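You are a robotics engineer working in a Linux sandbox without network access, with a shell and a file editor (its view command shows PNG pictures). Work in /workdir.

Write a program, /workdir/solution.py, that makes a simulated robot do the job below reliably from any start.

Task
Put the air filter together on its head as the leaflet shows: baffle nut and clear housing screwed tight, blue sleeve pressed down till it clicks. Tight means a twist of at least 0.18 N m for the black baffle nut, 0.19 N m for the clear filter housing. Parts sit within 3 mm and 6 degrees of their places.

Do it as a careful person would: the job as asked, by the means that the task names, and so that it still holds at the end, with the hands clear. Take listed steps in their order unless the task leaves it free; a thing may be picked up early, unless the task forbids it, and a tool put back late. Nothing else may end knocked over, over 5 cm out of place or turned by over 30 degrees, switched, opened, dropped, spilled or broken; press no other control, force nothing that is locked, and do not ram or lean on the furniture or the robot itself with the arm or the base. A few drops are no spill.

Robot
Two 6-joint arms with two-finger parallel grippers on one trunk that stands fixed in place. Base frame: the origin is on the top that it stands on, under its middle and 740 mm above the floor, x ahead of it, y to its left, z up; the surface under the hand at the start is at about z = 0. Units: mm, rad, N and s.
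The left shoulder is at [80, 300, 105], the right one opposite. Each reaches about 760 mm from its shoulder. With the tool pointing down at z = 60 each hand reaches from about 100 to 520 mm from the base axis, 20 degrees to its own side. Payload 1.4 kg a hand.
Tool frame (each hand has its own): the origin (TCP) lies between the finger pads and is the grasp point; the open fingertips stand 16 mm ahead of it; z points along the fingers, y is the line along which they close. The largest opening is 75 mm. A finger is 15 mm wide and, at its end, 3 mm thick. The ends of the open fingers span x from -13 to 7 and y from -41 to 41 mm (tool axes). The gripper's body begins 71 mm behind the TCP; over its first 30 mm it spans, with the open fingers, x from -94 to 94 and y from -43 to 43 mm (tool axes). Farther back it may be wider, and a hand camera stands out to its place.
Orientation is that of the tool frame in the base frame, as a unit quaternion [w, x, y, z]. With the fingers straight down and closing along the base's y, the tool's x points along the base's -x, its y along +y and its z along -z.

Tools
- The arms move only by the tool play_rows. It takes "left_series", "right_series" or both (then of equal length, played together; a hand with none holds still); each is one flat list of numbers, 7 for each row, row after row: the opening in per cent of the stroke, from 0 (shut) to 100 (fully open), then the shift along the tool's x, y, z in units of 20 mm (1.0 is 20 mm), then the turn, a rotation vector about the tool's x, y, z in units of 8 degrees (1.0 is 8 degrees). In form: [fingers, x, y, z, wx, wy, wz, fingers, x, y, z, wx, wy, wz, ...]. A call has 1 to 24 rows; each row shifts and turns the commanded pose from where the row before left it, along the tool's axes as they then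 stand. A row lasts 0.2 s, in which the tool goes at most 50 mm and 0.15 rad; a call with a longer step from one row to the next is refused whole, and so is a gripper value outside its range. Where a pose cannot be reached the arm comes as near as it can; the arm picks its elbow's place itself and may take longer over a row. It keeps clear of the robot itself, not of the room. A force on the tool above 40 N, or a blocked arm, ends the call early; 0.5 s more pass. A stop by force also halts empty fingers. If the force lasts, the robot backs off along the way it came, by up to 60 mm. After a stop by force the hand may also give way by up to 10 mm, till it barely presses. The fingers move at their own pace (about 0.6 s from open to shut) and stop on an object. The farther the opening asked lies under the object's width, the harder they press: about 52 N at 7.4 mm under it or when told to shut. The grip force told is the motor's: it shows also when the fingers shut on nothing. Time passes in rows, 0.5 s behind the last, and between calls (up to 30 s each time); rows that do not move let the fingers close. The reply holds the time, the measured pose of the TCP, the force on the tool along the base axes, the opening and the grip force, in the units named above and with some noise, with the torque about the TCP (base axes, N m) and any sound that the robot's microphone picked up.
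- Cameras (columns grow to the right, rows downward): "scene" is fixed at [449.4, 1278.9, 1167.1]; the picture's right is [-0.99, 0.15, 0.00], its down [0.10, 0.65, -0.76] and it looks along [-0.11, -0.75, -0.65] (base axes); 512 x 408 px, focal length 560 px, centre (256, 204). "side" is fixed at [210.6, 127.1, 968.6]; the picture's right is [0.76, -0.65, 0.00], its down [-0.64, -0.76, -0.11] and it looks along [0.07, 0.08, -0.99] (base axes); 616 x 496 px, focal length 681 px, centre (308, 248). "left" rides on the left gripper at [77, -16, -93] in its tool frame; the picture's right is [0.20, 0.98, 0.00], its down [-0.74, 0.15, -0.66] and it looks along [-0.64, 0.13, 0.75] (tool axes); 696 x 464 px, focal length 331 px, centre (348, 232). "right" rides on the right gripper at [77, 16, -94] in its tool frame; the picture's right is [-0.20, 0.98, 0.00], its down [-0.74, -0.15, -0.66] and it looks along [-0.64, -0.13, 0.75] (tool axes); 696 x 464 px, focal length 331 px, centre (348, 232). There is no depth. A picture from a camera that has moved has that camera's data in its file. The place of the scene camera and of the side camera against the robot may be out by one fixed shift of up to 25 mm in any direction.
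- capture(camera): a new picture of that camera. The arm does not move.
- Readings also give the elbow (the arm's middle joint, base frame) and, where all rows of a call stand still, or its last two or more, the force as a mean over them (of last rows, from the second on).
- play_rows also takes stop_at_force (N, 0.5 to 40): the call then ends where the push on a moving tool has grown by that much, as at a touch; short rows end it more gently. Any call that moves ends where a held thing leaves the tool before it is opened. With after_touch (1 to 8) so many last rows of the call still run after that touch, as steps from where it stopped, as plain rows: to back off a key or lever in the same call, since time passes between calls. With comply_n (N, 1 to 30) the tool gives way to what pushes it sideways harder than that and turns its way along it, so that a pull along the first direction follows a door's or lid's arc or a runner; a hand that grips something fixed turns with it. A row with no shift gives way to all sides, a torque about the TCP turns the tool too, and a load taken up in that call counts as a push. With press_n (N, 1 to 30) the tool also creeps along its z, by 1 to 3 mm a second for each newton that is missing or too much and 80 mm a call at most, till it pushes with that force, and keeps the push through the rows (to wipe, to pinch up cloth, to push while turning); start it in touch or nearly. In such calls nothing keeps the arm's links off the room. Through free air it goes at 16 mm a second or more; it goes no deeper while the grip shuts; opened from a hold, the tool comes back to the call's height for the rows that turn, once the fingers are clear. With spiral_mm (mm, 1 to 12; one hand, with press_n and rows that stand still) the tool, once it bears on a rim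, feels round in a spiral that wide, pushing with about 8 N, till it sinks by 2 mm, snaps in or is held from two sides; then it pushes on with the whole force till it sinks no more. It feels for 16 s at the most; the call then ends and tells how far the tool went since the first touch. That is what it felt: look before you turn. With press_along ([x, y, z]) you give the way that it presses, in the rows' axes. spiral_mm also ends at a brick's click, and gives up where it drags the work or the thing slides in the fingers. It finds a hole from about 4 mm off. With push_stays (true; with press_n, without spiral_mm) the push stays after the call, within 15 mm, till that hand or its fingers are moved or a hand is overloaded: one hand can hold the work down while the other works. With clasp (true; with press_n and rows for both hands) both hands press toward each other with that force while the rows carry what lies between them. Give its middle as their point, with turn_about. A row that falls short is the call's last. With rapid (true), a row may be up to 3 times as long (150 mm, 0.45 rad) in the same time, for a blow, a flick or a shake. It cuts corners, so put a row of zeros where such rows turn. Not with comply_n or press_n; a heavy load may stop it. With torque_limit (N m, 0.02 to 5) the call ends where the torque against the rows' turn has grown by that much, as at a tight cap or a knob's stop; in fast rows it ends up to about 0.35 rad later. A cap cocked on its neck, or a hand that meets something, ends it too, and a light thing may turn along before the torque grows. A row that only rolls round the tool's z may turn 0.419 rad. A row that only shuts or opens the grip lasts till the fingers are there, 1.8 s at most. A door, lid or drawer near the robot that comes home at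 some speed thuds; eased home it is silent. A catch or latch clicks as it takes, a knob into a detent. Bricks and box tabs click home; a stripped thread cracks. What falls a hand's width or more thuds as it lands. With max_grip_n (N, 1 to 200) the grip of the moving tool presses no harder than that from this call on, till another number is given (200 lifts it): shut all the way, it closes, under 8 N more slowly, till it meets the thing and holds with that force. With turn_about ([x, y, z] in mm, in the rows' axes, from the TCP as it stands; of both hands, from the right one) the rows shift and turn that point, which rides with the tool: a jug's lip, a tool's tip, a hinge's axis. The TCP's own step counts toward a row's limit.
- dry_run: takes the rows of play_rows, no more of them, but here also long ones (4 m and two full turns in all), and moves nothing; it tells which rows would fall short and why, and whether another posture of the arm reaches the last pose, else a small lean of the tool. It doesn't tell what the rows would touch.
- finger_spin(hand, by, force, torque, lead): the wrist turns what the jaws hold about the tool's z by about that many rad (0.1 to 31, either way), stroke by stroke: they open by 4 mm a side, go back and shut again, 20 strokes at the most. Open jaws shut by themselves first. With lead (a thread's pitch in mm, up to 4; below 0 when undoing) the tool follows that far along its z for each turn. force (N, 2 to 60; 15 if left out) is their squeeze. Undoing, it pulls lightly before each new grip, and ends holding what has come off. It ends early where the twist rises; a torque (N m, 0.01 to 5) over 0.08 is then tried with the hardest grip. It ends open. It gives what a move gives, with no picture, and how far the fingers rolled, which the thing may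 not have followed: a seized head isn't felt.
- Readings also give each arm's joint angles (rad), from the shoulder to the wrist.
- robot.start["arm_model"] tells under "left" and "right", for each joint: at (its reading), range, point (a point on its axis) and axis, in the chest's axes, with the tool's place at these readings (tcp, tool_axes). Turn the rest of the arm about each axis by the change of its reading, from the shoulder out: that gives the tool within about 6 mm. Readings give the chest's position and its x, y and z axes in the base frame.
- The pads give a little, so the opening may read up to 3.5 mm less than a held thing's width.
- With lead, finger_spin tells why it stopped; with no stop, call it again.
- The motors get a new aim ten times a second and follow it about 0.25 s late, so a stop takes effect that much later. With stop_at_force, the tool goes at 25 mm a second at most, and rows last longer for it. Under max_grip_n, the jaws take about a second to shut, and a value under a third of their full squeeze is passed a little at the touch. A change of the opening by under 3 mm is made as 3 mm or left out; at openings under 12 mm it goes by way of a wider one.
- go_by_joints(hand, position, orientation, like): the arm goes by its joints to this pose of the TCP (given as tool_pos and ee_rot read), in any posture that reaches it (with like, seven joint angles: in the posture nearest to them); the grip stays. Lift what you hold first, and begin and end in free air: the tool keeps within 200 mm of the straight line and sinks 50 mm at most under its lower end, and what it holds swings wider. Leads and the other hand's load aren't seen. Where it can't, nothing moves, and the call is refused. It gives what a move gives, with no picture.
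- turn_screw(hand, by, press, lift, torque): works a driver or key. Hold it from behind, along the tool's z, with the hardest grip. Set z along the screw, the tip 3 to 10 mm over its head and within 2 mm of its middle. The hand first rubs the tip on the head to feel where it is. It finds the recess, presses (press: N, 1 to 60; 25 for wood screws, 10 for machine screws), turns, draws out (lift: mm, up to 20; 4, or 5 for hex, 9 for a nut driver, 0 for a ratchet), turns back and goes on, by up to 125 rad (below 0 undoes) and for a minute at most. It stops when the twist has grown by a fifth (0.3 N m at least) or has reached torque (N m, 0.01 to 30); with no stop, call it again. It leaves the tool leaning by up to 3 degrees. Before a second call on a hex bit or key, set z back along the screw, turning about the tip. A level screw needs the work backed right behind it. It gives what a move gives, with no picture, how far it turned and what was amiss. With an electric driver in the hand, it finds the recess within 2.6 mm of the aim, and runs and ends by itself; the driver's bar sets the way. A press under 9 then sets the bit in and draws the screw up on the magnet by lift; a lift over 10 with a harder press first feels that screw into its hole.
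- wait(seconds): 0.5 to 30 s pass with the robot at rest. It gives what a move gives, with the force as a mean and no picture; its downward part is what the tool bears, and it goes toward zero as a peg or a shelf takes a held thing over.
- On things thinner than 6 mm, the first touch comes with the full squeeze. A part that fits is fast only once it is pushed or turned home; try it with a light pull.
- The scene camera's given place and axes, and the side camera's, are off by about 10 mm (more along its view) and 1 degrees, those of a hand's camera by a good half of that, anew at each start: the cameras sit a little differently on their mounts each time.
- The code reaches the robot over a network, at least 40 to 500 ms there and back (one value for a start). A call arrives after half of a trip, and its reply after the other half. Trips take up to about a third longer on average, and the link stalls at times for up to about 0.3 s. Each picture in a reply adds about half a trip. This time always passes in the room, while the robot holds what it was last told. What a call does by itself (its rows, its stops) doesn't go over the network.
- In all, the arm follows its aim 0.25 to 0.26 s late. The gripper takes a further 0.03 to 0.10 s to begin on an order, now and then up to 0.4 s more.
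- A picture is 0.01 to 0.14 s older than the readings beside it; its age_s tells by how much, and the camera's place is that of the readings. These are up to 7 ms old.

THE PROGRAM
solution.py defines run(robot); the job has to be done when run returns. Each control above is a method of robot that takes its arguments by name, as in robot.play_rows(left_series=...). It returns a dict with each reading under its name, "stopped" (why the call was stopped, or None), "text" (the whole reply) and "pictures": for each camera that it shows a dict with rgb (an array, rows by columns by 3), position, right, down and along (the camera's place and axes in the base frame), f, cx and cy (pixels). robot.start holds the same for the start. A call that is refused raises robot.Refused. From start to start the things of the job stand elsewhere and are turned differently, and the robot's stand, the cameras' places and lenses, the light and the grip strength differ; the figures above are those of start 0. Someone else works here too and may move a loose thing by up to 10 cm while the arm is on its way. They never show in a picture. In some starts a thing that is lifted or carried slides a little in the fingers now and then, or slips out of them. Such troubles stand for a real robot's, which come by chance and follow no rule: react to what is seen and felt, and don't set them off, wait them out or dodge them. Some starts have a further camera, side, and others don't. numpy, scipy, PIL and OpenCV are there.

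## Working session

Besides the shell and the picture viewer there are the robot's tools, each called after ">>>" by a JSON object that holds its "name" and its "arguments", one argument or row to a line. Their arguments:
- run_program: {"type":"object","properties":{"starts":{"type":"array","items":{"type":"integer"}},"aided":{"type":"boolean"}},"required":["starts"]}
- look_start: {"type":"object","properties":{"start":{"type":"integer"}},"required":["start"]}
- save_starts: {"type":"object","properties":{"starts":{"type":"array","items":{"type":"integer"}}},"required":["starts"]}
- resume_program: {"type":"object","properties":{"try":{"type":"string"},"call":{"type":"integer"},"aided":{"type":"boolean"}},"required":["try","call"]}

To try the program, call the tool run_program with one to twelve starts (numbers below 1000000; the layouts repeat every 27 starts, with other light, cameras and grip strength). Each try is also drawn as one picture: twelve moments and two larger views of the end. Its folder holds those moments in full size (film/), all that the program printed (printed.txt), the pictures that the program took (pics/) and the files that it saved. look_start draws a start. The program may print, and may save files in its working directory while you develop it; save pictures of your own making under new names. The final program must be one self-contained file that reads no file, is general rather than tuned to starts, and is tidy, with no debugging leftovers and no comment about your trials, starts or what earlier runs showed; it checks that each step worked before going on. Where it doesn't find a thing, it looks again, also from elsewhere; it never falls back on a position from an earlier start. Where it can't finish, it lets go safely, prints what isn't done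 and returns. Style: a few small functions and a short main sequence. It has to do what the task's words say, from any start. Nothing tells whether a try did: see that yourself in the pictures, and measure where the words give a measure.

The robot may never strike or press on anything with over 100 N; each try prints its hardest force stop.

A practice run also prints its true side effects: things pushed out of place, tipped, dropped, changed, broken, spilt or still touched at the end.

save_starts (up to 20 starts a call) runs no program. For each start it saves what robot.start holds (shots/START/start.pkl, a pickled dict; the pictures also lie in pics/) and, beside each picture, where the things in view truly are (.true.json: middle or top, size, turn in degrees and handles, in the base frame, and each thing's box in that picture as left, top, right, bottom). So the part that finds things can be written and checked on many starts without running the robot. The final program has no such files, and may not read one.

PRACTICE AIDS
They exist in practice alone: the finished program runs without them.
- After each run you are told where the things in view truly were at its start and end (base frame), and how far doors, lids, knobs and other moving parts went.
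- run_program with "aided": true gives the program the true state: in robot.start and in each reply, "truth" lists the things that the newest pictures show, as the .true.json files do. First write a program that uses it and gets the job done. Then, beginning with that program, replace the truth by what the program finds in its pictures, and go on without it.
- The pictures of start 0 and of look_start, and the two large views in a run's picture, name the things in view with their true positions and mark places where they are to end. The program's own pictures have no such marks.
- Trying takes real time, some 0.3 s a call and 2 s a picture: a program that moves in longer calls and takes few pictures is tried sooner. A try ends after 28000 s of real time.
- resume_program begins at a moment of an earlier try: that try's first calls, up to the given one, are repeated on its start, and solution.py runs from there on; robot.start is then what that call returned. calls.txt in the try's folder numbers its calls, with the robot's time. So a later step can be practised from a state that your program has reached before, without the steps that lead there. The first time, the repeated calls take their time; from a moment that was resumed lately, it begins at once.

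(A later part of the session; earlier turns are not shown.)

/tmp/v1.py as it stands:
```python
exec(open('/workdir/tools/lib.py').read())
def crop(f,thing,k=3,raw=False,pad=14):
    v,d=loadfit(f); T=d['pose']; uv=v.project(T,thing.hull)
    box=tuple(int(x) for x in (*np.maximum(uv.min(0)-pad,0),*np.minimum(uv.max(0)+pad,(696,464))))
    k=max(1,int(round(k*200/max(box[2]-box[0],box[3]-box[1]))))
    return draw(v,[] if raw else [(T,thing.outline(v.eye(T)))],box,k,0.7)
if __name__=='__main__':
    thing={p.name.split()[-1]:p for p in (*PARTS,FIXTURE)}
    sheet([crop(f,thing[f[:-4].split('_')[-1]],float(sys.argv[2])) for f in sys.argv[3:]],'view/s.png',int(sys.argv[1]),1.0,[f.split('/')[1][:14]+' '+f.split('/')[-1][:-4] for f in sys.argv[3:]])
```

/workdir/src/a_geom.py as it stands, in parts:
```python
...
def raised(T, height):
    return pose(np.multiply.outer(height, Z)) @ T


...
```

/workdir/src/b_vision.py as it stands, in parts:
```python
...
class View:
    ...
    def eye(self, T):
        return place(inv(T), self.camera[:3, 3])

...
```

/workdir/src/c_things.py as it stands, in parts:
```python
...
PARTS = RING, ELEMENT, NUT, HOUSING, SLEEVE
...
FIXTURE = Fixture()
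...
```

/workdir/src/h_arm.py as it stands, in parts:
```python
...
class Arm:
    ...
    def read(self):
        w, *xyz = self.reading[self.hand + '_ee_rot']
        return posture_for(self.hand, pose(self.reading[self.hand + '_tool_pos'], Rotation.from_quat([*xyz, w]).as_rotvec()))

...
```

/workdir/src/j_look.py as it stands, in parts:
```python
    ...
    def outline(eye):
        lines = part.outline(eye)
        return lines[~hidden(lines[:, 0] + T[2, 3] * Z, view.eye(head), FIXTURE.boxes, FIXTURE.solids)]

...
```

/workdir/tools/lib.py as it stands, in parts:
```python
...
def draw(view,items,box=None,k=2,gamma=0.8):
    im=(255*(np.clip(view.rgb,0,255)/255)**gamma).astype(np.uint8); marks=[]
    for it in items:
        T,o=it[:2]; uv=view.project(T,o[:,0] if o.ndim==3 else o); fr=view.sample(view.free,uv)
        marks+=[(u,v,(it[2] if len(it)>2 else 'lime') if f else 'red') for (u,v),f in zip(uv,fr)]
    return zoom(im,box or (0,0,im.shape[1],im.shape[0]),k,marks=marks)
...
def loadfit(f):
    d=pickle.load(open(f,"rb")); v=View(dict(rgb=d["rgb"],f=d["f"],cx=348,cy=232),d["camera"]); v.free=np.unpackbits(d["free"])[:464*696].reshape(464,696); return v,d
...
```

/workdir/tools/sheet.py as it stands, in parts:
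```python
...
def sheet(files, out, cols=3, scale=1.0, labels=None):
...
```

>>> {"name": "run_program", "arguments": {
  "starts": [217,228,245,250,251,252,253,254,255,256,257,258],
  "aided": true
}}

```text
start 217: the program ran to its end; ended at 686 s after 338 calls; force stops 0; side effects: none; picture: runs/022_start217/film.png
truly, at the start (base frame, mm): white swirl ring middle [243.0, -1.0, 5.0], turned -14.0 degrees; bronze filter element middle [287.0, 235.0, 16.0], turned 0.0 degrees; black baffle nut middle [392.0, 68.0, 6.0], turned 62.0 degrees; clear filter housing middle [379.0, -158.0, 23.0], turned 74.0 degrees; blue guard sleeve middle [115.0, 80.0, 31.0], turned -169.0 degrees; filter leaflet middle [567.0, -15.0, 133.0], turned -84.0 degrees
truly, at the end (base frame, mm): white swirl ring middle [292.0, 115.0, 71.0], turned 20.0 degrees; bronze filter element middle [292.0, 115.0, 92.0], turned -32.0 degrees; black baffle nut middle [292.0, 115.0, 114.0], turned -137.0 degrees; clear filter housing middle [292.0, 115.0, 106.0], turned 73.0 degrees; blue guard sleeve middle [292.0, 115.0, 87.0], turned -139.0 degrees; filter leaflet middle [567.0, -15.0, 133.0], turned -84.0 degrees
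swirl ring: it has been moved
swirl ring: it is no longer in its place
filter housing: it stands elsewhere

start 228: the program ran to its end; ended at 617 s after 349 calls; force stops 1, the hardest at 40 N; side effects: none; picture: runs/022_start228/film.png
truly, at the start (base frame, mm): white swirl ring middle [427.0, 79.0, 5.0], turned 45.0 degrees; bronze filter element middle [187.0, -44.0, 16.0], turned 16.0 degrees; black baffle nut middle [457.0, 290.0, 6.0], turned -15.0 degrees; clear filter housing middle [318.0, 55.0, 23.0], turned 79.0 degrees; blue guard sleeve middle [271.0, 349.0, 31.0], turned 51.0 degrees; filter leaflet middle [532.0, -71.0, 133.0], turned -133.0 degrees
truly, at the end (base frame, mm): white swirl ring middle [358.0, 158.0, 71.0], turned 42.0 degrees; bronze filter element middle [358.0, 157.0, 92.0], turned 55.0 degrees; black baffle nut middle [359.0, 158.0, 114.0], turned 159.0 degrees; clear filter housing middle [359.0, 158.0, 106.0], turned -49.0 degrees; blue guard sleeve middle [359.0, 158.0, 87.0], turned -7.0 degrees; filter leaflet middle [532.0, -71.0, 133.0], turned -133.0 degrees
filter housing: it stands elsewhere
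filter housing: it slipped out of the fingers
filter housing: the hand met something

start 245: the program ran to its end; ended at 642 s after 283 calls; force stops 1, the hardest at 42 N; side effects: none; picture: runs/022_start245/film.png
truly, at the start (base frame, mm): white swirl ring middle [237.0, 203.0, 5.0], turned -84.0 degrees; bronze filter element middle [173.0, 161.0, 16.0], turned 62.0 degrees; black baffle nut middle [381.0, 247.0, 6.0], turned 5.0 degrees; clear filter housing middle [238.0, -44.0, 23.0], turned 152.0 degrees; blue guard sleeve middle [616.0, 246.0, 31.0], turned -116.0 degrees; filter leaflet middle [476.0, -99.0, 133.0], turned -143.0 degrees; green pane middle [737.0, 571.0, 21.0], turned -135.0 degrees
truly, at the end (base frame, mm): white swirl ring middle [323.0, 123.0, 71.0], turned -100.0 degrees; bronze filter element middle [323.0, 123.0, 92.0], turned 59.0 degrees; black baffle nut middle [323.0, 122.0, 114.0], turned 178.0 degrees; clear filter housing middle [323.0, 122.0, 106.0], turned -16.0 degrees; blue guard sleeve middle [323.0, 122.0, 87.0], turned -155.0 degrees; filter leaflet middle [476.0, -99.0, 133.0], turned -143.0 degrees

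start 250: the program ran to its end; ended at 564 s after 296 calls; force stops 0; side effects: none; picture: runs/022_start250/film.png
truly, at the start (base frame, mm): white swirl ring middle [456.0, 318.0, 5.0], turned 28.0 degrees; bronze filter element middle [427.0, 23.0, 16.0], turned -108.0 degrees; black baffle nut middle [481.0, 235.0, 6.0], turned -106.0 degrees; clear filter housing middle [239.0, 225.0, 23.0], turned 26.0 degrees; blue guard sleeve middle [302.0, 4.0, 31.0], turned 65.0 degrees; filter leaflet middle [589.0, -13.0, 133.0], turned -135.0 degrees
truly, at the end (base frame, mm): white swirl ring middle [358.0, 158.0, 71.0], turned 3.0 degrees; bronze filter element middle [359.0, 157.0, 92.0], turned -99.0 degrees; black baffle nut middle [359.0, 158.0, 114.0], turned 80.0 degrees; clear filter housing middle [359.0, 158.0, 106.0], turned 27.0 degrees; blue guard sleeve middle [359.0, 158.0, 87.0], turned 87.0 degrees; filter leaflet middle [589.0, -13.0, 133.0], turned -135.0 degrees

start 251: the program ran to its end; ended at 620 s after 293 calls; force stops 0; side effects: none; picture: runs/022_start251/film.png
truly, at the start (base frame, mm): white swirl ring middle [449.0, 278.0, 5.0], turned 40.0 degrees; bronze filter element middle [182.0, 130.0, 16.0], turned 97.0 degrees; black baffle nut middle [316.0, 223.0, 6.0], turned 167.0 degrees; clear filter housing middle [269.0, -77.0, 23.0], turned -132.0 degrees; blue guard sleeve middle [427.0, 201.0, 31.0], turned -48.0 degrees; filter leaflet middle [498.0, -155.0, 133.0], turned -131.0 degrees; green pane middle [701.0, 536.0, 21.0], turned -135.0 degrees
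truly, at the end (base frame, mm): white swirl ring middle [288.0, 87.0, 71.0], turned -36.0 degrees; bronze filter element middle [288.0, 87.0, 92.0], turned 117.0 degrees; black baffle nut middle [288.0, 87.0, 114.0], turned -22.0 degrees; clear filter housing middle [288.0, 87.0, 106.0], turned -9.0 degrees; blue guard sleeve middle [288.0, 87.0, 87.0], turned -76.0 degrees; filter leaflet middle [498.0, -155.0, 133.0], turned -131.0 degrees

start 252: the program ran to its end; ended at 587 s after 310 calls; force stops 0; side effects: none; picture: runs/022_start252/film.png
truly, at the start (base frame, mm): white swirl ring middle [297.0, 253.0, 5.0], turned -27.0 degrees; bronze filter element middle [293.0, 33.0, 16.0], turned -116.0 degrees; black baffle nut middle [439.0, 99.0, 6.0], turned -151.0 degrees; clear filter housing middle [194.0, 147.0, 23.0], turned 22.0 degrees; blue guard sleeve middle [391.0, 308.0, 31.0], turned 138.0 degrees; filter leaflet middle [547.0, -36.0, 133.0], turned -130.0 degrees
truly, at the end (base frame, mm): white swirl ring middle [359.0, 157.0, 71.0], turned -42.0 degrees; bronze filter element middle [359.0, 158.0, 92.0], turned -96.0 degrees; black baffle nut middle [359.0, 158.0, 114.0], turned 41.0 degrees; clear filter housing middle [359.0, 158.0, 106.0], turned 44.0 degrees; blue guard sleeve middle [359.0, 158.0, 87.0], turned 112.0 degrees; filter leaflet middle [547.0, -36.0, 133.0], turned -130.0 degrees

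start 253: the program ran to its end; ended at 649 s after 335 calls; force stops 0; side effects: none; picture: runs/022_start253/film.png
truly, at the start (base frame, mm): white swirl ring middle [365.0, 379.0, 5.0], turned 59.0 degrees; bronze filter element middle [272.0, 2.0, 16.0], turned -164.0 degrees; black baffle nut middle [355.0, 66.0, 6.0], turned -16.0 degrees; clear filter housing middle [393.0, 160.0, 23.0], turned 146.0 degrees; blue guard sleeve middle [539.0, 288.0, 31.0], turned 85.0 degrees; filter leaflet middle [470.0, -84.0, 133.0], turned -136.0 degrees; green pane middle [701.0, 607.0, 21.0], turned -135.0 degrees
truly, at the end (base frame, mm): white swirl ring middle [288.0, 158.0, 71.0], turned 5.0 degrees; bronze filter element middle [288.0, 158.0, 92.0], turned -147.0 degrees; black baffle nut middle [288.0, 158.0, 114.0], turned -121.0 degrees; clear filter housing middle [288.0, 158.0, 106.0], turned 39.0 degrees; blue guard sleeve middle [288.0, 158.0, 87.0], turned 43.0 degrees; filter leaflet middle [470.0, -84.0, 133.0], turned -136.0 degrees
filter housing: it stands elsewhere

start 254: the program ran to its end; ended at 625 s after 318 calls; force stops 0; side effects: none; picture: runs/022_start254/film.png
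truly, at the start (base frame, mm): white swirl ring middle [513.0, 229.0, 5.0], turned -168.0 degrees; bronze filter element middle [164.0, 246.0, 16.0], turned -148.0 degrees; black baffle nut middle [304.0, 242.0, 6.0], turned -123.0 degrees; clear filter housing middle [251.0, -61.0, 23.0], turned -151.0 degrees; blue guard sleeve middle [213.0, 122.0, 31.0], turned 34.0 degrees; filter leaflet middle [547.0, -67.0, 133.0], turned -139.0 degrees
truly, at the end (base frame, mm): white swirl ring middle [359.0, 158.0, 71.0], turned 177.0 degrees; bronze filter element middle [358.0, 158.0, 92.0], turned 172.0 degrees; black baffle nut middle [359.0, 158.0, 114.0], turned 99.0 degrees; clear filter housing middle [359.0, 158.0, 106.0], turned -2.0 degrees; blue guard sleeve middle [359.0, 158.0, 87.0], turned 43.0 degrees; filter leaflet middle [547.0, -67.0, 133.0], turned -139.0 degrees
swirl ring: it did not go on

start 255: the program ran to its end; ended at 719 s after 319 calls; force stops 0; side effects: none; picture: runs/022_start255/film.png
truly, at the start (base frame, mm): white swirl ring middle [427.0, 79.0, 5.0], turned 45.0 degrees; bronze filter element middle [187.0, -44.0, 16.0], turned 16.0 degrees; black baffle nut middle [457.0, 290.0, 6.0], turned -15.0 degrees; clear filter housing middle [318.0, 55.0, 23.0], turned 79.0 degrees; blue guard sleeve middle [271.0, 349.0, 31.0], turned 51.0 degrees; filter leaflet middle [532.0, -71.0, 133.0], turned -133.0 degrees
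truly, at the end (base frame, mm): white swirl ring middle [359.0, 157.0, 71.0], turned 43.0 degrees; bronze filter element middle [358.0, 158.0, 92.0], turned 61.0 degrees; black baffle nut middle [359.0, 158.0, 114.0], turned 157.0 degrees; clear filter housing middle [359.0, 158.0, 106.0], turned 90.0 degrees; blue guard sleeve middle [359.0, 158.0, 87.0], turned -11.0 degrees; filter leaflet middle [532.0, -71.0, 133.0], turned -133.0 degrees

start 256: the program ran to its end; ended at 729 s after 315 calls; force stops 1, the hardest at 44 N; side effects: none; picture: runs/022_start256/film.png
truly, at the start (base frame, mm): white swirl ring middle [504.0, 332.0, 5.0], turned 95.0 degrees; bronze filter element middle [415.0, 32.0, 16.0], turned 47.0 degrees; black baffle nut middle [205.0, 217.0, 6.0], turned 142.0 degrees; clear filter housing middle [130.0, -114.0, 23.0], turned -85.0 degrees; blue guard sleeve middle [168.0, 12.0, 31.0], turned -11.0 degrees; filter leaflet middle [540.0, -93.0, 133.0], turned -131.0 degrees; green pane middle [701.0, 536.0, 21.0], turned -135.0 degrees
truly, at the end (base frame, mm): white swirl ring middle [288.0, 87.0, 71.0], turned 66.0 degrees; bronze filter element middle [288.0, 87.0, 92.0], turned 68.0 degrees; black baffle nut middle [288.0, 87.0, 114.0], turned -54.0 degrees; clear filter housing middle [288.0, 87.0, 106.0], turned 67.0 degrees; blue guard sleeve middle [288.0, 87.0, 87.0], turned 23.0 degrees; filter leaflet middle [540.0, -93.0, 133.0], turned -131.0 degrees

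start 257: the program ran to its end; ended at 714 s after 319 calls; force stops 1, the hardest at 50 N; side effects: none; picture: runs/022_start257/film.png
truly, at the start (base frame, mm): white swirl ring middle [364.0, 19.0, 5.0], turned -35.0 degrees; bronze filter element middle [442.0, 55.0, 16.0], turned 155.0 degrees; black baffle nut middle [215.0, 200.0, 6.0], turned -55.0 degrees; clear filter housing middle [285.0, -49.0, 23.0], turned 116.0 degrees; blue guard sleeve middle [518.0, 225.0, 31.0], turned 136.0 degrees; filter leaflet middle [471.0, -154.0, 133.0], turned -129.0 degrees; green pane middle [737.0, 571.0, 21.0], turned -135.0 degrees
truly, at the end (base frame, mm): white swirl ring middle [323.0, 123.0, 71.0], turned -39.0 degrees; bronze filter element middle [323.0, 122.0, 92.0], turned 129.0 degrees; black baffle nut middle [323.0, 122.0, 114.0], turned 119.0 degrees; clear filter housing middle [323.0, 122.0, 106.0], turned 64.0 degrees; blue guard sleeve middle [323.0, 122.0, 87.0], turned 110.0 degrees; filter leaflet middle [471.0, -154.0, 133.0], turned -129.0 degrees
filter element: it has been moved
filter element: it is no longer in its place

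start 258: the program ran to its end; ended at 620 s after 312 calls; force stops 0; side effects: none; picture: runs/022_start258/film.png
truly, at the start (base frame, mm): white swirl ring middle [254.0, 362.0, 5.0], turned -96.0 degrees; bronze filter element middle [448.0, 362.0, 16.0], turned -130.0 degrees; black baffle nut middle [402.0, 283.0, 6.0], turned 66.0 degrees; clear filter housing middle [154.0, 76.0, 23.0], turned 128.0 degrees; blue guard sleeve middle [368.0, 429.0, 31.0], turned 152.0 degrees; filter leaflet middle [535.0, 28.0, 133.0], turned -127.0 degrees
truly, at the end (base frame, mm): white swirl ring middle [323.0, 193.0, 71.0], turned -147.0 degrees; bronze filter element middle [323.0, 193.0, 92.0], turned -171.0 degrees; black baffle nut middle [323.0, 193.0, 114.0], turned -119.0 degrees; clear filter housing middle [323.0, 193.0, 106.0], turned -123.0 degrees; blue guard sleeve middle [323.0, 193.0, 87.0], turned 101.0 degrees; filter leaflet middle [535.0, 28.0, 133.0], turned -127.0 degrees
filter housing: it is no longer in its place
```

```bash
cd /workdir; cat > tools/ev <<'E'
#!/bin/bash
# ev BATCH [context] : force stops and troubles with context
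for d in /workdir/runs/$1_*; do
  out=$(W=${W:-175} /workdir/tools/lg $d . | grep -v "^travel\|way out\|TRUTH" | sed -E "s/\{'stops so far.*//" | grep -B${2:-4} -A${3:-1} -E "${P:-passed its limit|blocked|did not|met something|stopped on its way|no free way|no room|missed}")
  [ -n "$out" ] && { echo "== $d"; echo "$out"; }
done
E
chmod +x tools/ev; tools/ev 022 5 3
```

```text
== /workdir/runs/022_start228
 m housing share 0.66 [-0.16 0.07 0.02 0.05 0.24 -0.] chi 0
 m head share 0.00 [-0. 0. -0. -0. -0. 0.] chi 0
align miss [24.12 1.35 33.84 0.36 -7.38 0.29]
#244 t=423 l p3 [369.9 156.1 167.3] rel [8.4 -20.2 112.1] F -0.5 -1.1 15.3 M 0.14 0.13 0.06 op 45.6 38.8 
#245 t=424 l p3 [368.5 156. 162.5] rel [7.1 -18.5 107.1] F -3.1 0.1 20.4 M 0.05 0.04 0.07 op 45.6 39.3 
#246 t=426 l p3 [374.9 153.8 175.3] rel [11. -27.3 120.7] F 1.5 -1.2 3.7 M -0.03 -0.11 0.03 op 45.6 39.2 stopped in row 3 (left hand): the arm was blocked; the commanded pose 
TROUBLE filter housing the hand met something
#247 t=427 l p2 [351.4 162.3 176.3] rel [-3.8 7. 119.3] F -1.2 0.8 -2.9 M -0.05 -0.09 -0.01 op 45.6 38.7 
 m housing share 0.66 [-0.02 0.02 0.04 -0.06 0.04 0.] chi 0
 m housing share 0.66 [-0.34 -0.01 0.02 -0.07 0.34 0.] chi 0
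== /workdir/runs/022_start254
CHECKPOINT over_ring call 52
#53 t=86 l p23 press_n=4 [356.5 159.1 124.9] rel [-0.6 3.1 106.1] F 0.4 -0.8 5.6 M 0.01 0.01 0.02 op 32.6 42.2 
#54 t=90 l p18 press_n=4 [356.6 159. 124.8] rel [-0.6 2.9 106.] F -0.3 0.1 5.3 M 0.07 0.02 0.02 op 32.6 41.6 
#55 t=107 l p2 press_n=5 spiral_mm=4 [356.4 156.5 124.8] rel [-2.1 1.3 106.] F 2.5 -1.4 7.2 M 0.09 -0.02 -0.03 op 32.6 41.3 {'the left tool went since the first touch': [0.4, 
#56 t=111 l p17 press_n=4 [356.5 156.6 124.8] rel [-2.1 1.2 106.] F 2.5 -1.2 5.5 M 0.05 0.0 0.05 op 32.6 41.8 
TROUBLE swirl ring it did not go on
#57 t=112 l p3 [355.4 155.9 141.3] rel [-3.5 1.5 122.5] F -4.6 0.4 -3.4 M 0.01 -0.07 0.02 op 32.6 41.7 
#58 t=113 l p1 [358. 156.2 144.6] rel [-1.6 -0.1 125.8] F -3.0 1.8 -2.7 M -0.02 -0.07 0.07 op 32.6 41.4 
 m ring share 0.76 [0.11 0.01 -0.08 -0. -0.09 -0.] chi 0
```

```bash
cd /workdir; for d in runs/022_*; do echo -n "$d "; grep "torque_limit" $d/log.txt | sed -E 's/ +/ /g' | awk '{for(i=1;i<=NF;i++){if($i ~ /^torque_limit/) t=$i; if($i=="M") m=$(i+3); if($i=="op") o=$(i+1)}; sub("torque_limit=","",t); s=($0 ~ /stopped/)?"*":""; if (s=="*"||t>0.2) printf "[%s %s %s%s] ", int(o), t, m, s; else printf "."}END{print ""}'; done; grep -m3 "torque_limit=0.3" runs/022_start250/log.txt | cut -c1-400; grep -A3 -m2 "torque" runs/022_start250/calls.txt | cut -c1-300
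```

```text
runs/022_start217 ................[30 0.12 -0.06*] [30 0.3 -0.05*] .........[46 0.12 -0.15*] [45 0.3 0.0*] 
runs/022_start228 ...............[30 0.12 -0.06*] [29 0.3 -0.06*] ........[45 0.12 -0.17*] [45 0.3 -0.15*] 
runs/022_start245 ................[29 0.12 -0.07*] [30 0.3 -0.03*] .........[46 0.12 -0.18*] [45 0.3 -0.21*] 
runs/022_start250 ...............[29 0.12 -0.15*] [29 0.3 -0.02*] ........[46 0.12 -0.15*] [45 0.3 0.15*] 
runs/022_start251 ...............[29 0.12 -0.09*] [29 0.3 -0.07*] ........[46 0.12 -0.22*] [45 0.3 -0.2*] 
runs/022_start252 .................[29 0.12 -0.07*] [29 0.3 -0.06*] ........[46 0.12 -0.02*] [45 0.3 -0.22*] 
runs/022_start253 ..............[29 0.12 -0.11*] [30 0.3 0.01*] ........[46 0.12 -0.21*] [45 0.3 -0.16*] 
runs/022_start254 ................[30 0.12 -0.11*] [30 0.3 -0.03*] ........[45 0.12 -0.08*] [45 0.3 0.15*] 
runs/022_start255 ...............[31 0.12 -0.08*] [29 0.3 -0.02*] ........[46 0.12 -0.17*] [46 0.3 -0.12*] 
runs/022_start256 ................[30 0.12 -0.04*] [29 0.3 -0.01*] ........[45 0.12 -0.21*] [45 0.3 -0.23*] 
runs/022_start257 ................[29 0.12 -0.11*] [30 0.3 -0.07*] ........[45 0.12 0.09*] [45 0.3 0.17*] 
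runs/022_start258 ...............[29 0.12 -0.14*] [30 0.3 -0.16*] ........[45 0.12 -0.2*] [45 0.3 -0.05*] 
#172 t=337 l play_r24 torque_limit=0.3 [350.4 164.6 127.1]  F 0.8 0.4 0.3 M 0.04 -0.09 -0.02 op 29.4 49.8 stopped in row 8 (left hand): the torque grew by the amount asked; the commanded pose is now the measured one {'stopped in row 8 (left hand)': 'the torque grew by the amount asked; the commanded pose is now the measured one'}
#246 t=502 l play_r24 torque_limit=0.3 [349.6 160.8 119.2]  F -2.2 0.3 0.2 M -0.18 -0.58 0.15 op 45.2 53.4 stopped in row 10 (left hand): the torque grew by the amount asked; the commanded pose is now the measured one {'stopped in row 10 (left hand)': 'the torque grew by the amount asked; the commanded pose is now the measured one'}
```

```bash
cd /workdir; sed -i 's/passed its limit|blocked/: the force on|blocked/' tools/ev; W=200 P=": the force on" tools/ev 022 6 3; grep -ho "'heard': '[a-z ]*'" runs/02[12]_*/log.txt | sort | uniq -c; grep -h CHECKPOINT runs/022_start250/log.txt
```

```text
== /workdir/runs/022_start228
 m housing share 0.62 [-0.07 0.04 -0. -0.02 0.16 -0.] chi 0
 m head share 0.16 [2.28 -8.02 8.94 -1.6 -0.5 -0.12] chi 11
align miss [0.15 0.11 -0.16 0.19 -0.21 0.07]
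#257 t=437 l p12 press_n=4 [357.7 160.7 129.9] rel [1.5 -3.1 73.6] F -10.5 4.8 4.3 M 0.07 0.13 0.03 op 45.6 38.2 
#258 t=440 l p9 press_n=4 [357.4 160.3 129.2] rel [1. -3. 72.9] F -8.5 3.9 7.7 M 0.13 0.23 0.0 op 45.6 38.4 
#259 t=448 l p2 press_n=5 spiral_mm=4 [351.8 163.6 114.8] rel [0.6 -2.2 59.6] F -2.4 2.3 1.5 M 0.05 0.08 -0.02 op 45.6 38.1 stopped in row 2 (left hand): it sank and bears again, or is held from two s
#260 t=449 l p3 press_n=4 [353.3 162.2 114.2] rel [0.8 -4.8 59.3] F 1.0 0.2 -0.6 M 0.21 0.31 -0.02 op 45.4 37.1 stopped in row 3 (left hand): the force on the tool passed its limit at 40 N (the readin
#261 t=450 l p1 max_grip_n=60 [353.2 162.2 114.2] F -0.2 0.1 0.3 M 0.01 0.0 -0.01 op 64.3 0.0 
#262 t=451 l p4 [284.6 197.5 136.7] F 0.1 -1.9 -1.8 M -0.1 -0.08 0.05 op 64.3 0.2 
#263 t=454 l p11 [310.4 189.7 175.3] F -1.3 -0.7 -2.1 M 0.06 -0.09 -0.02 op 64.3 0.0 
== /workdir/runs/022_start245
 m housing share 0.64 [-0. 0.09 0.01 0.04 -0.01 -0.] chi 0
 m housing share 0.64 [-0.09 0.08 0.01 0.04 0.08 -0.] chi 0
 m head share 0.15 [-0.56 -9.34 9.64 -1.83 -0.12 -0.46] chi 16
align miss [0.53 0.84 1.82 0.24 -0.24 0.09]
#194 t=432 l p13 press_n=4 [320.6 126.3 121.5] rel [1.9 -4.6 65.] F -5.4 2.8 7.8 M 0.23 0.39 0.01 op 46.2 41.0 
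#195 t=434 l p5 press_n=4 [320.9 125.8 121.] rel [1.6 -5.3 64.5] F -5.5 4.0 8.6 M 0.18 0.4 -0.01 op 46.2 40.7 
#196 t=449 l p2 press_n=5 spiral_mm=4 [317.9 127.7 115.4] rel [-0.7 -8.5 60.4] F -0.1 -0.3 1.8 M -0.04 -0.02 -0.07 op 46.0 41.1 stopped in row 2 (left hand): the force on the tool passed its limit at 
#197 t=450 l p3 press_n=4 [319. 127.3 114.] rel [-0.3 -10. 59.2] F -6.4 3.4 7.9 M 0.23 0.35 0.04 op 46.0 40.3 
#198 t=453 l p1 max_grip_n=60 [318.3 126.3 115.7] F -0.1 0.8 -0.3 M 0.01 0.01 0.0 op 65.0 0.1 
#199 t=454 l p4 [263.9 183.6 131.3] F 0.2 -2.3 -3.2 M 0.01 -0.07 0.09 op 65.0 0.0 
== /workdir/runs/022_start256
 m housing share 0.66 [-0.02 -0.07 -0.08 0.03 -0.04 0.] chi 0
 m housing share 0.66 [0.05 -0.06 -0.05 0.03 -0.12 0.] chi 0
 m head share 0.04 [0.65 0.76 -0.57 0.14 -0.1 0.07] chi 0
align miss [-0.16 -0.38 -0.36 -0.09 0.04 -0.13]
#220 t=507 l p12 press_n=4 [277.4 86.3 120.9] rel [0.5 -1.5 65.8] F -5.9 2.3 4.7 M 0.22 0.37 0.03 op 45.3 43.1 
#221 t=509 l p5 press_n=4 [277.6 86.5 120.6] rel [0.6 -1.6 65.5] F -6.5 1.4 6.9 M 0.2 0.44 0.0 op 45.3 43.1 
#222 t=512 l p2 press_n=5 spiral_mm=4 [275.2 86.9 116.1] rel [0. -2.5 61.5] F 7.2 -0.7 -1.5 M 0.02 0.23 -0.1 op 45.3 43.4 stopped in row 2 (left hand): the force on the tool passed its limit at 44 N (
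#223 t=514 l p4 press_n=4 [275.5 87.1 115.3] rel [0.8 -3.2 60.9] F -1.9 3.0 7.0 M 0.28 0.34 -0.1 op 45.3 42.9 
#224 t=516 l p1 max_grip_n=60 [275.6 87.3 114.5] F 0.5 0.0 1.8 M -0.04 -0.04 0.03 op 65.2 0.0 
#225 t=518 l p5 [197.7 107.1 123.1] F 0.8 0.5 -2.6 M -0.03 0.05 -0.06 op 65.2 0.0 
== /workdir/runs/022_start257
 m housing share 0.64 [-0.02 -0.01 -0.05 -0.01 -0.03 0.] chi 0
 m housing share 0.63 [0.09 -0. -0.04 -0. -0.2 0.] chi 0
 m head share 0.16 [-1.36 0.58 -0.74 0.12 0.17 -0.18] chi 1
align miss [0.21 -0.05 -0.49 -0.01 -0.06 0.13]
#223 t=492 l p12 press_n=4 [323.6 131.2 123.2] rel [0.8 -3.8 65.] F -4.2 2.0 7.5 M 0.22 0.36 0.02 op 45.4 41.4 
#224 t=494 l p5 press_n=4 [323.6 131.1 123.2] rel [0.7 -3.9 65.] F -5.3 1.4 6.7 M 0.2 0.32 0.0 op 45.4 41.8 
#225 t=500 l p2 press_n=5 spiral_mm=4 [321.3 130.2 114.1] rel [-1.2 -6.5 56.6] F 8.0 -2.7 -7.6 M -0.32 -0.38 -0.07 op 45.4 42.1 stopped in row 2 (left hand): the force on the tool passed its limit at 
#226 t=501 l p1 max_grip_n=60 [321.1 130.2 115.7] F 1.2 0.0 -0.3 M -0.04 0.0 -0.01 op 64.3 0.0 
#227 t=503 l p4 [261. 177.9 140.] F 1.0 -0.5 -2.2 M -0.02 -0.03 0.06 op 64.3 0.1 
#228 t=507 l p12 [278. 172.1 165.2] F -1.9 -0.8 -3.7 M 0.05 -0.09 0.01 op 64.3 0.2 
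     20 'heard': 'snap'
CHECKPOINT survey call 25
CHECKPOINT over_ring call 46
CHECKPOINT done_ring call 53
CHECKPOINT over_element call 76
CHECKPOINT done_element call 82
CHECKPOINT over_nut call 105
CHECKPOINT stroke_nut call 121
CHECKPOINT done_nut call 177
CHECKPOINT over_housing call 200
CHECKPOINT stroke_housing call 215
CHECKPOINT done_housing call 251
CHECKPOINT over_sleeve call 273
CHECKPOINT done_sleeve call 295
```

```bash
cd /workdir; W=175 tools/lg runs/022_start228 "slipped" | awk '/CHECKPOINT over_housing/{exit} {print}' | grep -v "^travel\|way out" | sed -E "s/\{'stops so far.*//" | tail -50; W=175 tools/lg runs/022_start254 "PLAN swirl" | grep -v "^travel\|way out" | head -50
```

```text
runs/022_start228
TROUBLE filter housing it slipped out of the fingers
#218 t=396 l p6 [333.5 168.6 192.3] F 1.7 -1.7 0.4 M -0.01 -0.03 0.03 op 0.0 45.9 
 m head share 0.84 [1.18 -0.12 0.51 -0.14 -0.11 0.05] chi 1
INSPECT filter housing 0.22 [0.03 -0.19 65.75 0.3 -0.02 -0.] colour 0.33
#220 t=398 l p4 [363.7 285.4 176.2] F -0.5 -0.3 0.5 M -0.01 0.02 -0.02 op 0.0 46.3 
 sight filter housing 0.74 [418.22 374.17 23.24] 0.0
 m housing share 0.82 [0.02 -0.08 -0.08 -0.05 -0.1 0.02] chi 0
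 at filter housing [438.1 328.79 23.4]
PLAN filter housing -5.2 left tilt 65 
#222 t=400 l p1 max_grip_n=60 [363.3 286.4 175.3] F 1.7 -1.3 0.6 M -0.01 -0.01 -0.01 op 64.7 0.0 
#223 t=402 l p4 [425.6 273.8 99.9] F -4.5 3.4 -1.2 M -0.06 0.02 -0.05 op 64.7 0.0 
 confirm 0.78 [415.9 372.41 23.89]
 m housing share 0.74 [-0.14 0.14 0.34 0.2 0.12 -0.04] chi 0
 at filter housing [437.4 326.72 23.4]
#225 t=404 l p4 [433.1 303.3 55.1] F -2.4 1.5 1.9 M -0.04 -0.02 0.03 op 64.7 0.0 
#226 t=404 l p1 [433.1 303.8 53.9] F -0.9 -0.4 1.8 M -0.02 0.03 0.04 op 64.7 0.0 
 m housing share 0.78 [-0.13 -0.06 -1.88 -0.29 0.14 -0.] chi 2
#228 t=406 l p2 [436.4 315.5 35.7] F -4.5 1.4 0.3 M -0.06 -0.01 0.02 op 64.7 0.0 
 m housing share 0.77 [-0.07 -0.23 -0.49 -0.11 0.14 -0.05] chi 0
#230 t=407 l p1 [437.6 320.6 31.9] F 1.4 -1.5 0.3 M 0.02 0.02 0.03 op 64.7 0.0 
#231 t=408 l p1 [437.6 320.4 30.2] F -0.8 -0.1 1.4 M -0.02 0.01 0.03 op 64.7 0.0 
#232 t=409 l p1 max_grip_n=45 [437.9 319.9 29.5] F -1.7 1.0 1.0 M 0.05 -0.03 -0.01 op 46.1 40.9 
#233 t=410 l p1 [437.3 320.2 37.4] F -3.1 0.7 -1.6 M 0.01 -0.05 0.0 op 46.1 41.1 
#234 t=411 l p4 [425. 274.6 100.6] F 0.2 -0.1 -2.5 M 0.03 -0.01 -0.07 op 45.6 38.4 
 m housing share 0.72 [1.52 0.14 0.72 0.09 -0.11 -0.] chi 2
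 m housing share 0.72 [1.65 0.15 0.72 0.09 -0.2 -0.] chi 0
#236 t=416 l p17 [354.8 162.2 187.6] rel [-0.3 2.2 130.8] F 1.8 1.2 -0.2 M 0.03 0.05 -0.04 op 45.6 39.3 
 TRUTH middle [1. 0. 182.] tilt 1 believed [-1.5 0.8 180.8] tilt 0.7 lower face [-1.8 1.3 130.8]
 TRUTH middle [1. 0. 182.] tilt 1 believed [-1.5 0.8 180.8] tilt 0.7 lower face [-1.8 1.3 130.8]
 m housing share 0.77 [0.1 0.07 0.03 0.03 0.08 -0.] chi 0
 m housing share 0.77 [0.04 0.07 0.02 0.02 0.18 -0.] chi 0
 m head share 0.00 [0. -0. 0. 0. 0. -0.] chi 0
align miss [-2.17 0.39 3.84 0.36 0.63 0.33]
#238 t=417 l p1 [356. 161.4 184.8] rel [-0.3 0. 128.2] F 0.3 -0.8 0.6 M 0.0 0.09 0.02 op 45.6 38.7 
 TRUTH middle [1. -2. 180.] tilt 1 believed [-0.2 -0.1 178.2] tilt 0.1 lower face [-0.2 -0.2 128.2]
#239 t=418 l p1 [356. 161. 182.8] rel [-0.5 -0.2 126.2] F -1.0 1.6 0.6 M -0.01 -0.02 -0.05 op 45.6 38.7 
 TRUTH middle [2. -2. 178.] tilt 1 believed [-0.2 -0.5 176.2] tilt 0.1 lower face [-0.2 -0.5 126.2]
#240 t=419 l p1 [356.9 161.5 182.5] rel [0.5 -0.4 125.9] F 0.1 0.1 -0.1 M 0.11 0.1 0.03 op 45.6 38.8 
 TRUTH middle [3. -1. 177.] tilt 1 believed [0.7 0. 175.9] tilt 0.1 lower face [0.7 0.1 125.9]
 TRUTH middle [3. -1. 177.] tilt 1 believed [0.7 0. 175.9] tilt 0.1 lower face [0.7 0.1 125.9]
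 m housing share 0.71 [0.02 0.04 0.01 0.02 0.01 -0.] chi 0
 m housing share 0.71 [0.02 0.05 0.01 0.03 0.02 -0.] chi 0
 m head share 0.00 [0. 0. 0. 0. 0. -0.] chi 0
align miss [0.59 0.39 -1.12 0.05 0.08 0.16]
runs/022_start254
PLAN swirl ring -3.3 left tilt 15 
#26 t=57 l p1 max_grip_n=60 [315. 203.5 182.1] F -0.4 0.9 -0.9 M -0.01 0.01 -0.01 op 50.7 0.0 
#27 t=61 l p17 [493.8 230.2 101.6] F -5.1 0.9 -1.9 M 0.01 0.0 -0.01 op 50.7 0.0 
 confirm 0.84 [516.16 229.48 -2.42]
 m ring share 0.84 [-0.63 -0.06 -1.65 0.07 0.29 -0.01] chi 1
 at swirl ring [516.45 229.14 5.]
#29 t=62 l p4 [506.8 232. 47.] F -0.3 -1.0 2.0 M 0.02 0.03 0.04 op 50.7 0.1 
#30 t=63 l p1 [507.6 230.6 44.9] F -7.4 1.4 -1.8 M 0.0 -0.04 0.02 op 50.7 0.1 
 m ring share 0.81 [-0.57 0.22 -0.65 0.04 0.12 0.] chi 0
#32 t=64 l p2 [510.9 228.5 27.] F -6.3 1.2 -0.6 M -0.02 0.03 0.0 op 50.7 0.2 
#33 t=65 l p1 [514. 228.6 26.7] F -7.5 1.6 -1.2 M -0.05 -0.03 -0.02 op 50.7 0.1 
#34 t=66 l p1 [513.1 230.2 26.1] F 4.1 -0.6 0.3 M -0.02 -0.05 -0.03 op 50.7 0.0 
 m ring share 0.88 [-0.17 -0.22 0.27 -0.01 -0.09 0.01] chi 0
#36 t=67 l p1 [512.9 229.3 21.4] F 1.6 -0.4 2.0 M -0.04 0.07 0.01 op 50.7 0.0 
#37 t=68 l p1 [513. 230.6 19.] F 6.2 -1.4 5.0 M 0.02 0.11 -0.01 op 50.7 0.0 
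#38 t=69 l p1 [512.9 230.5 18.9] F 4.1 -1.0 3.0 M -0.01 0.08 0.03 op 50.7 0.0 
#39 t=70 l p1 max_grip_n=45 [514.1 229.4 18.8] F -6.7 1.4 0.5 M 0.03 0.02 -0.02 op 32.6 41.8 
#40 t=71 l p1 [513.9 229.6 24.1] F -0.1 -0.5 -2.3 M -0.05 -0.09 0.0 op 32.6 41.6 
#41 t=72 l p4 [494.3 234.8 102.3] F 1.0 0.8 -2.2 M -0.04 -0.08 0.05 op 32.6 42.1 
 m ring share 0.78 [0.23 0.42 0.26 -0.03 -0.05 0.01] chi 0
 m ring share 0.78 [0.69 0.48 -0.02 -0.04 -0.32 0.01] chi 0
#43 t=75 l p6 [355.4 156.3 143.1] rel [-3. 1.9 124.5] F 5.5 -3.2 2.0 M 0.0 0.02 -0.03 op 32.6 41.5 
 m ring share 0.77 [0.22 0.01 -0.11 -0.05 -0.12 -0.] chi 0
 m ring share 0.78 [1.02 0.07 -0.6 -0.06 -0.55 0.] chi 0
 m head share 0.77 [0.38 -0.11 0.95 -0.1 0.07 0.1] chi 1
align miss [-2.63 -2.62 4.51 0.01 -0.17 -0.45]
#45 t=76 l p1 [358. 158.2 138.2] rel [-0.1 1.3 119.5] F 0.1 -0.3 1.3 M -0.02 0.03 0.0 op 32.6 41.7 
#46 t=77 l p1 [359.8 157. 137.6] rel [0.3 -0.7 118.9] F -3.5 2.0 -1.8 M -0.04 0.01 -0.04 op 32.6 42.1 
#47 t=77 l p1 [360.7 156.3 136.9] rel [0.5 -1.8 118.2] F -2.8 2.5 -2.1 M -0.04 0.01 -0.07 op 32.6 42.1 
 m ring share 0.68 [0.16 0. -0.08 -0.04 -0.08 -0.] chi 0
 m ring share 0.68 [0.93 0.06 -0.52 -0.05 -0.61 0.] chi 0
 m head share 0.74 [-0.86 0.15 -0.45 0.08 0.17 -0.07] chi 1
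align miss [2.22 0.41 -0.5 0.34 -0.2 0.12]
#49 t=79 l p1 [360.1 157.6 138.] rel [1. -0.4 119.2] F 2.7 -2.0 -0.6 M -0.04 -0.04 0.0 op 32.6 41.6 
#50 t=79 l p1 [359.9 156.7 138.3] rel [0.2 -1. 119.5] F 2.5 -1.3 0.5 M -0.02 -0.06 0.0 op 32.6 42.0 
#51 t=80 l p1 [359.9 156.7 138.3] rel [0.2 -1. 119.5] F 2.6 -2.1 0.4 M -0.02 -0.06 0.0 op 32.6 41.8 
 m ring share 0.71 [0.07 -0.02 -0.04 -0.03 -0.03 -0.] chi 0
 m ring share 0.71 [0.52 0.03 -0.32 -0.02 -0.26 0.] chi 0
 m head share 0.75 [0.01 -0.43 0.24 -0.05 0. -0.05] chi 0
align miss [0.78 0.01 0.25 0.07 0.01 0.]
CHECKPOINT over_ring call 52
#53 t=86 l p23 press_n=4 [356.5 159.1 124.9] rel [-0.6 3.1 106.1] F 0.4 -0.8 5.6 M 0.01 0.01 0.02 op 32.6 42.2 
#54 t=90 l p18 press_n=4 [356.6 159. 124.8] rel [-0.6 2.9 106.] F -0.3 0.1 5.3 M 0.07 0.02 0.02 op 32.6 41.6 
#55 t=107 l p2 press_n=5 spiral_mm=4 [356.4 156.5 124.8] rel [-2.1 1.3 106.] F 2.5 -1.4 7.2 M 0.09 -0.02 -0.03 op 32.6 41.3 {'the left tool went since the first touch': [0.4, 
#56 t=111 l p17 press_n=4 [356.5 156.6 124.8] rel [-2.1 1.2 106.] F 2.5 -1.2 5.5 M 0.05 0.0 0.05 op 32.6 41.8 
TROUBLE swirl ring it did not go on
#57 t=112 l p3 [355.4 155.9 141.3] rel [-3.5 1.5 122.5] F -4.6 0.4 -3.4 M 0.01 -0.07 0.02 op 32.6 41.7 
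#58 t=113 l p1 [358. 156.2 144.6] rel [-1.6 -0.1 125.8] F -3.0 1.8 -2.7 M -0.02 -0.07 0.07 op 32.6 41.4 
 m ring share 0.76 [0.11 0.01 -0.08 -0. -0.09 -0.] chi 0
```

```bash
cd /workdir; grep -h "the force on the tool" runs/022_start257/log.txt | cut -c150-700; for d in runs/022_*; do echo -n "${d:14} "; tools/lg $d "CHECKPOINT over_housing" | awk '/press_n/{p=1} /TRUTH/{if(!p) last=$0; else {print last " || " $0; exit}}' | sed 's/TRUTH middle//g; s/believed/b/g; s/lower face/lf/g'; done
```

```text
 (left hand): the force on the tool passed its limit at 50 N (the readings are from after the  {'the left tool went since the first touch': [-1.9, 0.2, -6.6], 'stops so far': '1, the hardest at 50 N', 'stopped in row 2 (left hand)': 'the force on the tool passed its limit at 50 N (the readings are from after the stop); the commanded pose is now the measured one'}
217   [-2. 0. 134.] tilt 0 b [-0.4 -0.3 134.1] tilt 0.2 lf [-0.6 -0.3 84.1] ||   [0. 0. 111.] tilt 0 b [1.5 -2. 110.1] tilt 1.1 lf [2.4 -2.4 60.1]
228   [2. 0. 133.] tilt 1 b [-0.1 -0. 131.8] tilt 0.3 lf [0.2 0. 81.8] ||   [3. -2. 126.] tilt 1 b [1.8 -0.8 123.6] tilt 1.7 lf [3.3 -1.1 73.6]
245   [1. 1. 134.] tilt 1 b [0.6 0.3 133.8] tilt 0.3 lf [0.9 0.3 83.8] ||   [3. -1. 116.] tilt 1 b [3.3 -1.2 114.9] tilt 1.8 lf [4.6 -1.9 65.]
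250   [3. -1. 133.] tilt 2 b [0.3 -0.6 132.2] tilt 0.4 lf [0.6 -0.6 82.2] ||   [4. -2. 126.] tilt 1 b [0.9 -2. 125.] tilt 1.3 lf [1.9 -2.5 75.]
251   [1. 2. 135.] tilt 0 b [-0.5 0.4 132.6] tilt 0.5 lf [-0.6 0.8 82.6] ||   [0. 0. 111.] tilt 0 b [-2.1 -1.5 107.8] tilt 0.9 lf [-2.2 -2.3 57.8]
252   [-1. -1. 136.] tilt 2 b [-0.5 -0.4 133.7] tilt 0.6 lf [0.1 -0.5 83.7] ||   [0. -2. 116.] tilt 1 b [0.5 -1.8 113.1] tilt 1.5 lf [1.7 -2.4 63.1]
253   [-1. 2. 134.] tilt 1 b [0.4 -0.1 131.9] tilt 0.1 lf [0.4 -0. 81.9] ||   [0. 0. 111.] tilt 0 b [0.4 -2.2 105.7] tilt 0.6 lf [0.9 -2.5 55.7]
254   [0. 1. 138.] tilt 0 b [-0.4 -0.5 134.3] tilt 0.4 lf [-0.2 -0.7 84.3] ||   [-1. 0. 111.] tilt 0 b [-1.6 -2. 106.6] tilt 1.1 lf [-1.5 -2.9 56.6]
255   [1. -2. 137.] tilt 2 b [0.8 -0. 134.6] tilt 0.1 lf [0.9 -0.1 84.6] ||   [4. -2. 126.] tilt 0 b [3.6 0.1 122.9] tilt 1.5 lf [4.8 -0.3 72.9]
256   [1. -2. 131.] tilt 1 b [-0.2 -0.2 131.7] tilt 0.1 lf [-0.3 -0.3 81.7] ||   [1. -2. 115.] tilt 1 b [1. -0.6 115.8] tilt 0.5 lf [1.4 -0.7 65.8]
257   [1. 1. 132.] tilt 1 b [0.1 -0.1 131.5] tilt 0.0 lf [0.1 -0.2 81.5] ||   [3. -1. 116.] tilt 0 b [2.5 -1.7 115.] tilt 1.1 lf [3.3 -2.1 65.]
258   [2. -1. 132.] tilt 2 b [0.2 -0.2 131.8] tilt 0.4 lf [-0. 0.1 81.8] ||   [2. -1. 115.] tilt 2 b [0.7 0.4 115.] tilt 1.5 lf [1.6 1.3 65.1]
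```

```bash
cd /workdir; f=""; for n in 250 254 255; do c=$(grep "CHECKPOINT over_housing" runs/022_start$n/log.txt | awk '{print $4}'); f="$f $(ls runs/022_start$n/fits/${c}_*head.pkl | tail -1) $(ls runs/022_start$n/fits/*head.pkl | awk -F/ -v c=$c '{n=substr($4,1,3)+0; if(n>c){print; exit}}')"; done; python3 - $f <<'E'
exec(open('/tmp/v1.py').read().split("if __name__")[0])
FIXTURE.mounted=PARTS[:3]
ims=[];names=[]
for f in sys.argv[1:]:
    v,d=loadfit(f); T=d['prior']; items=[(T,FIXTURE.outline(v.eye(T)))]
    for p in PARTS[:3]:
        P=raised(T,p.seat); items.append((P,p.outline(v.eye(P)),'yellow'))
    ims.append(draw(v,items,(100,0,600,330),1,0.7)); names.append(f[9:17]+f[-16:])
sheet(ims,'view/s.png',2,1.4,names)
E
```

```text
(no output)
```

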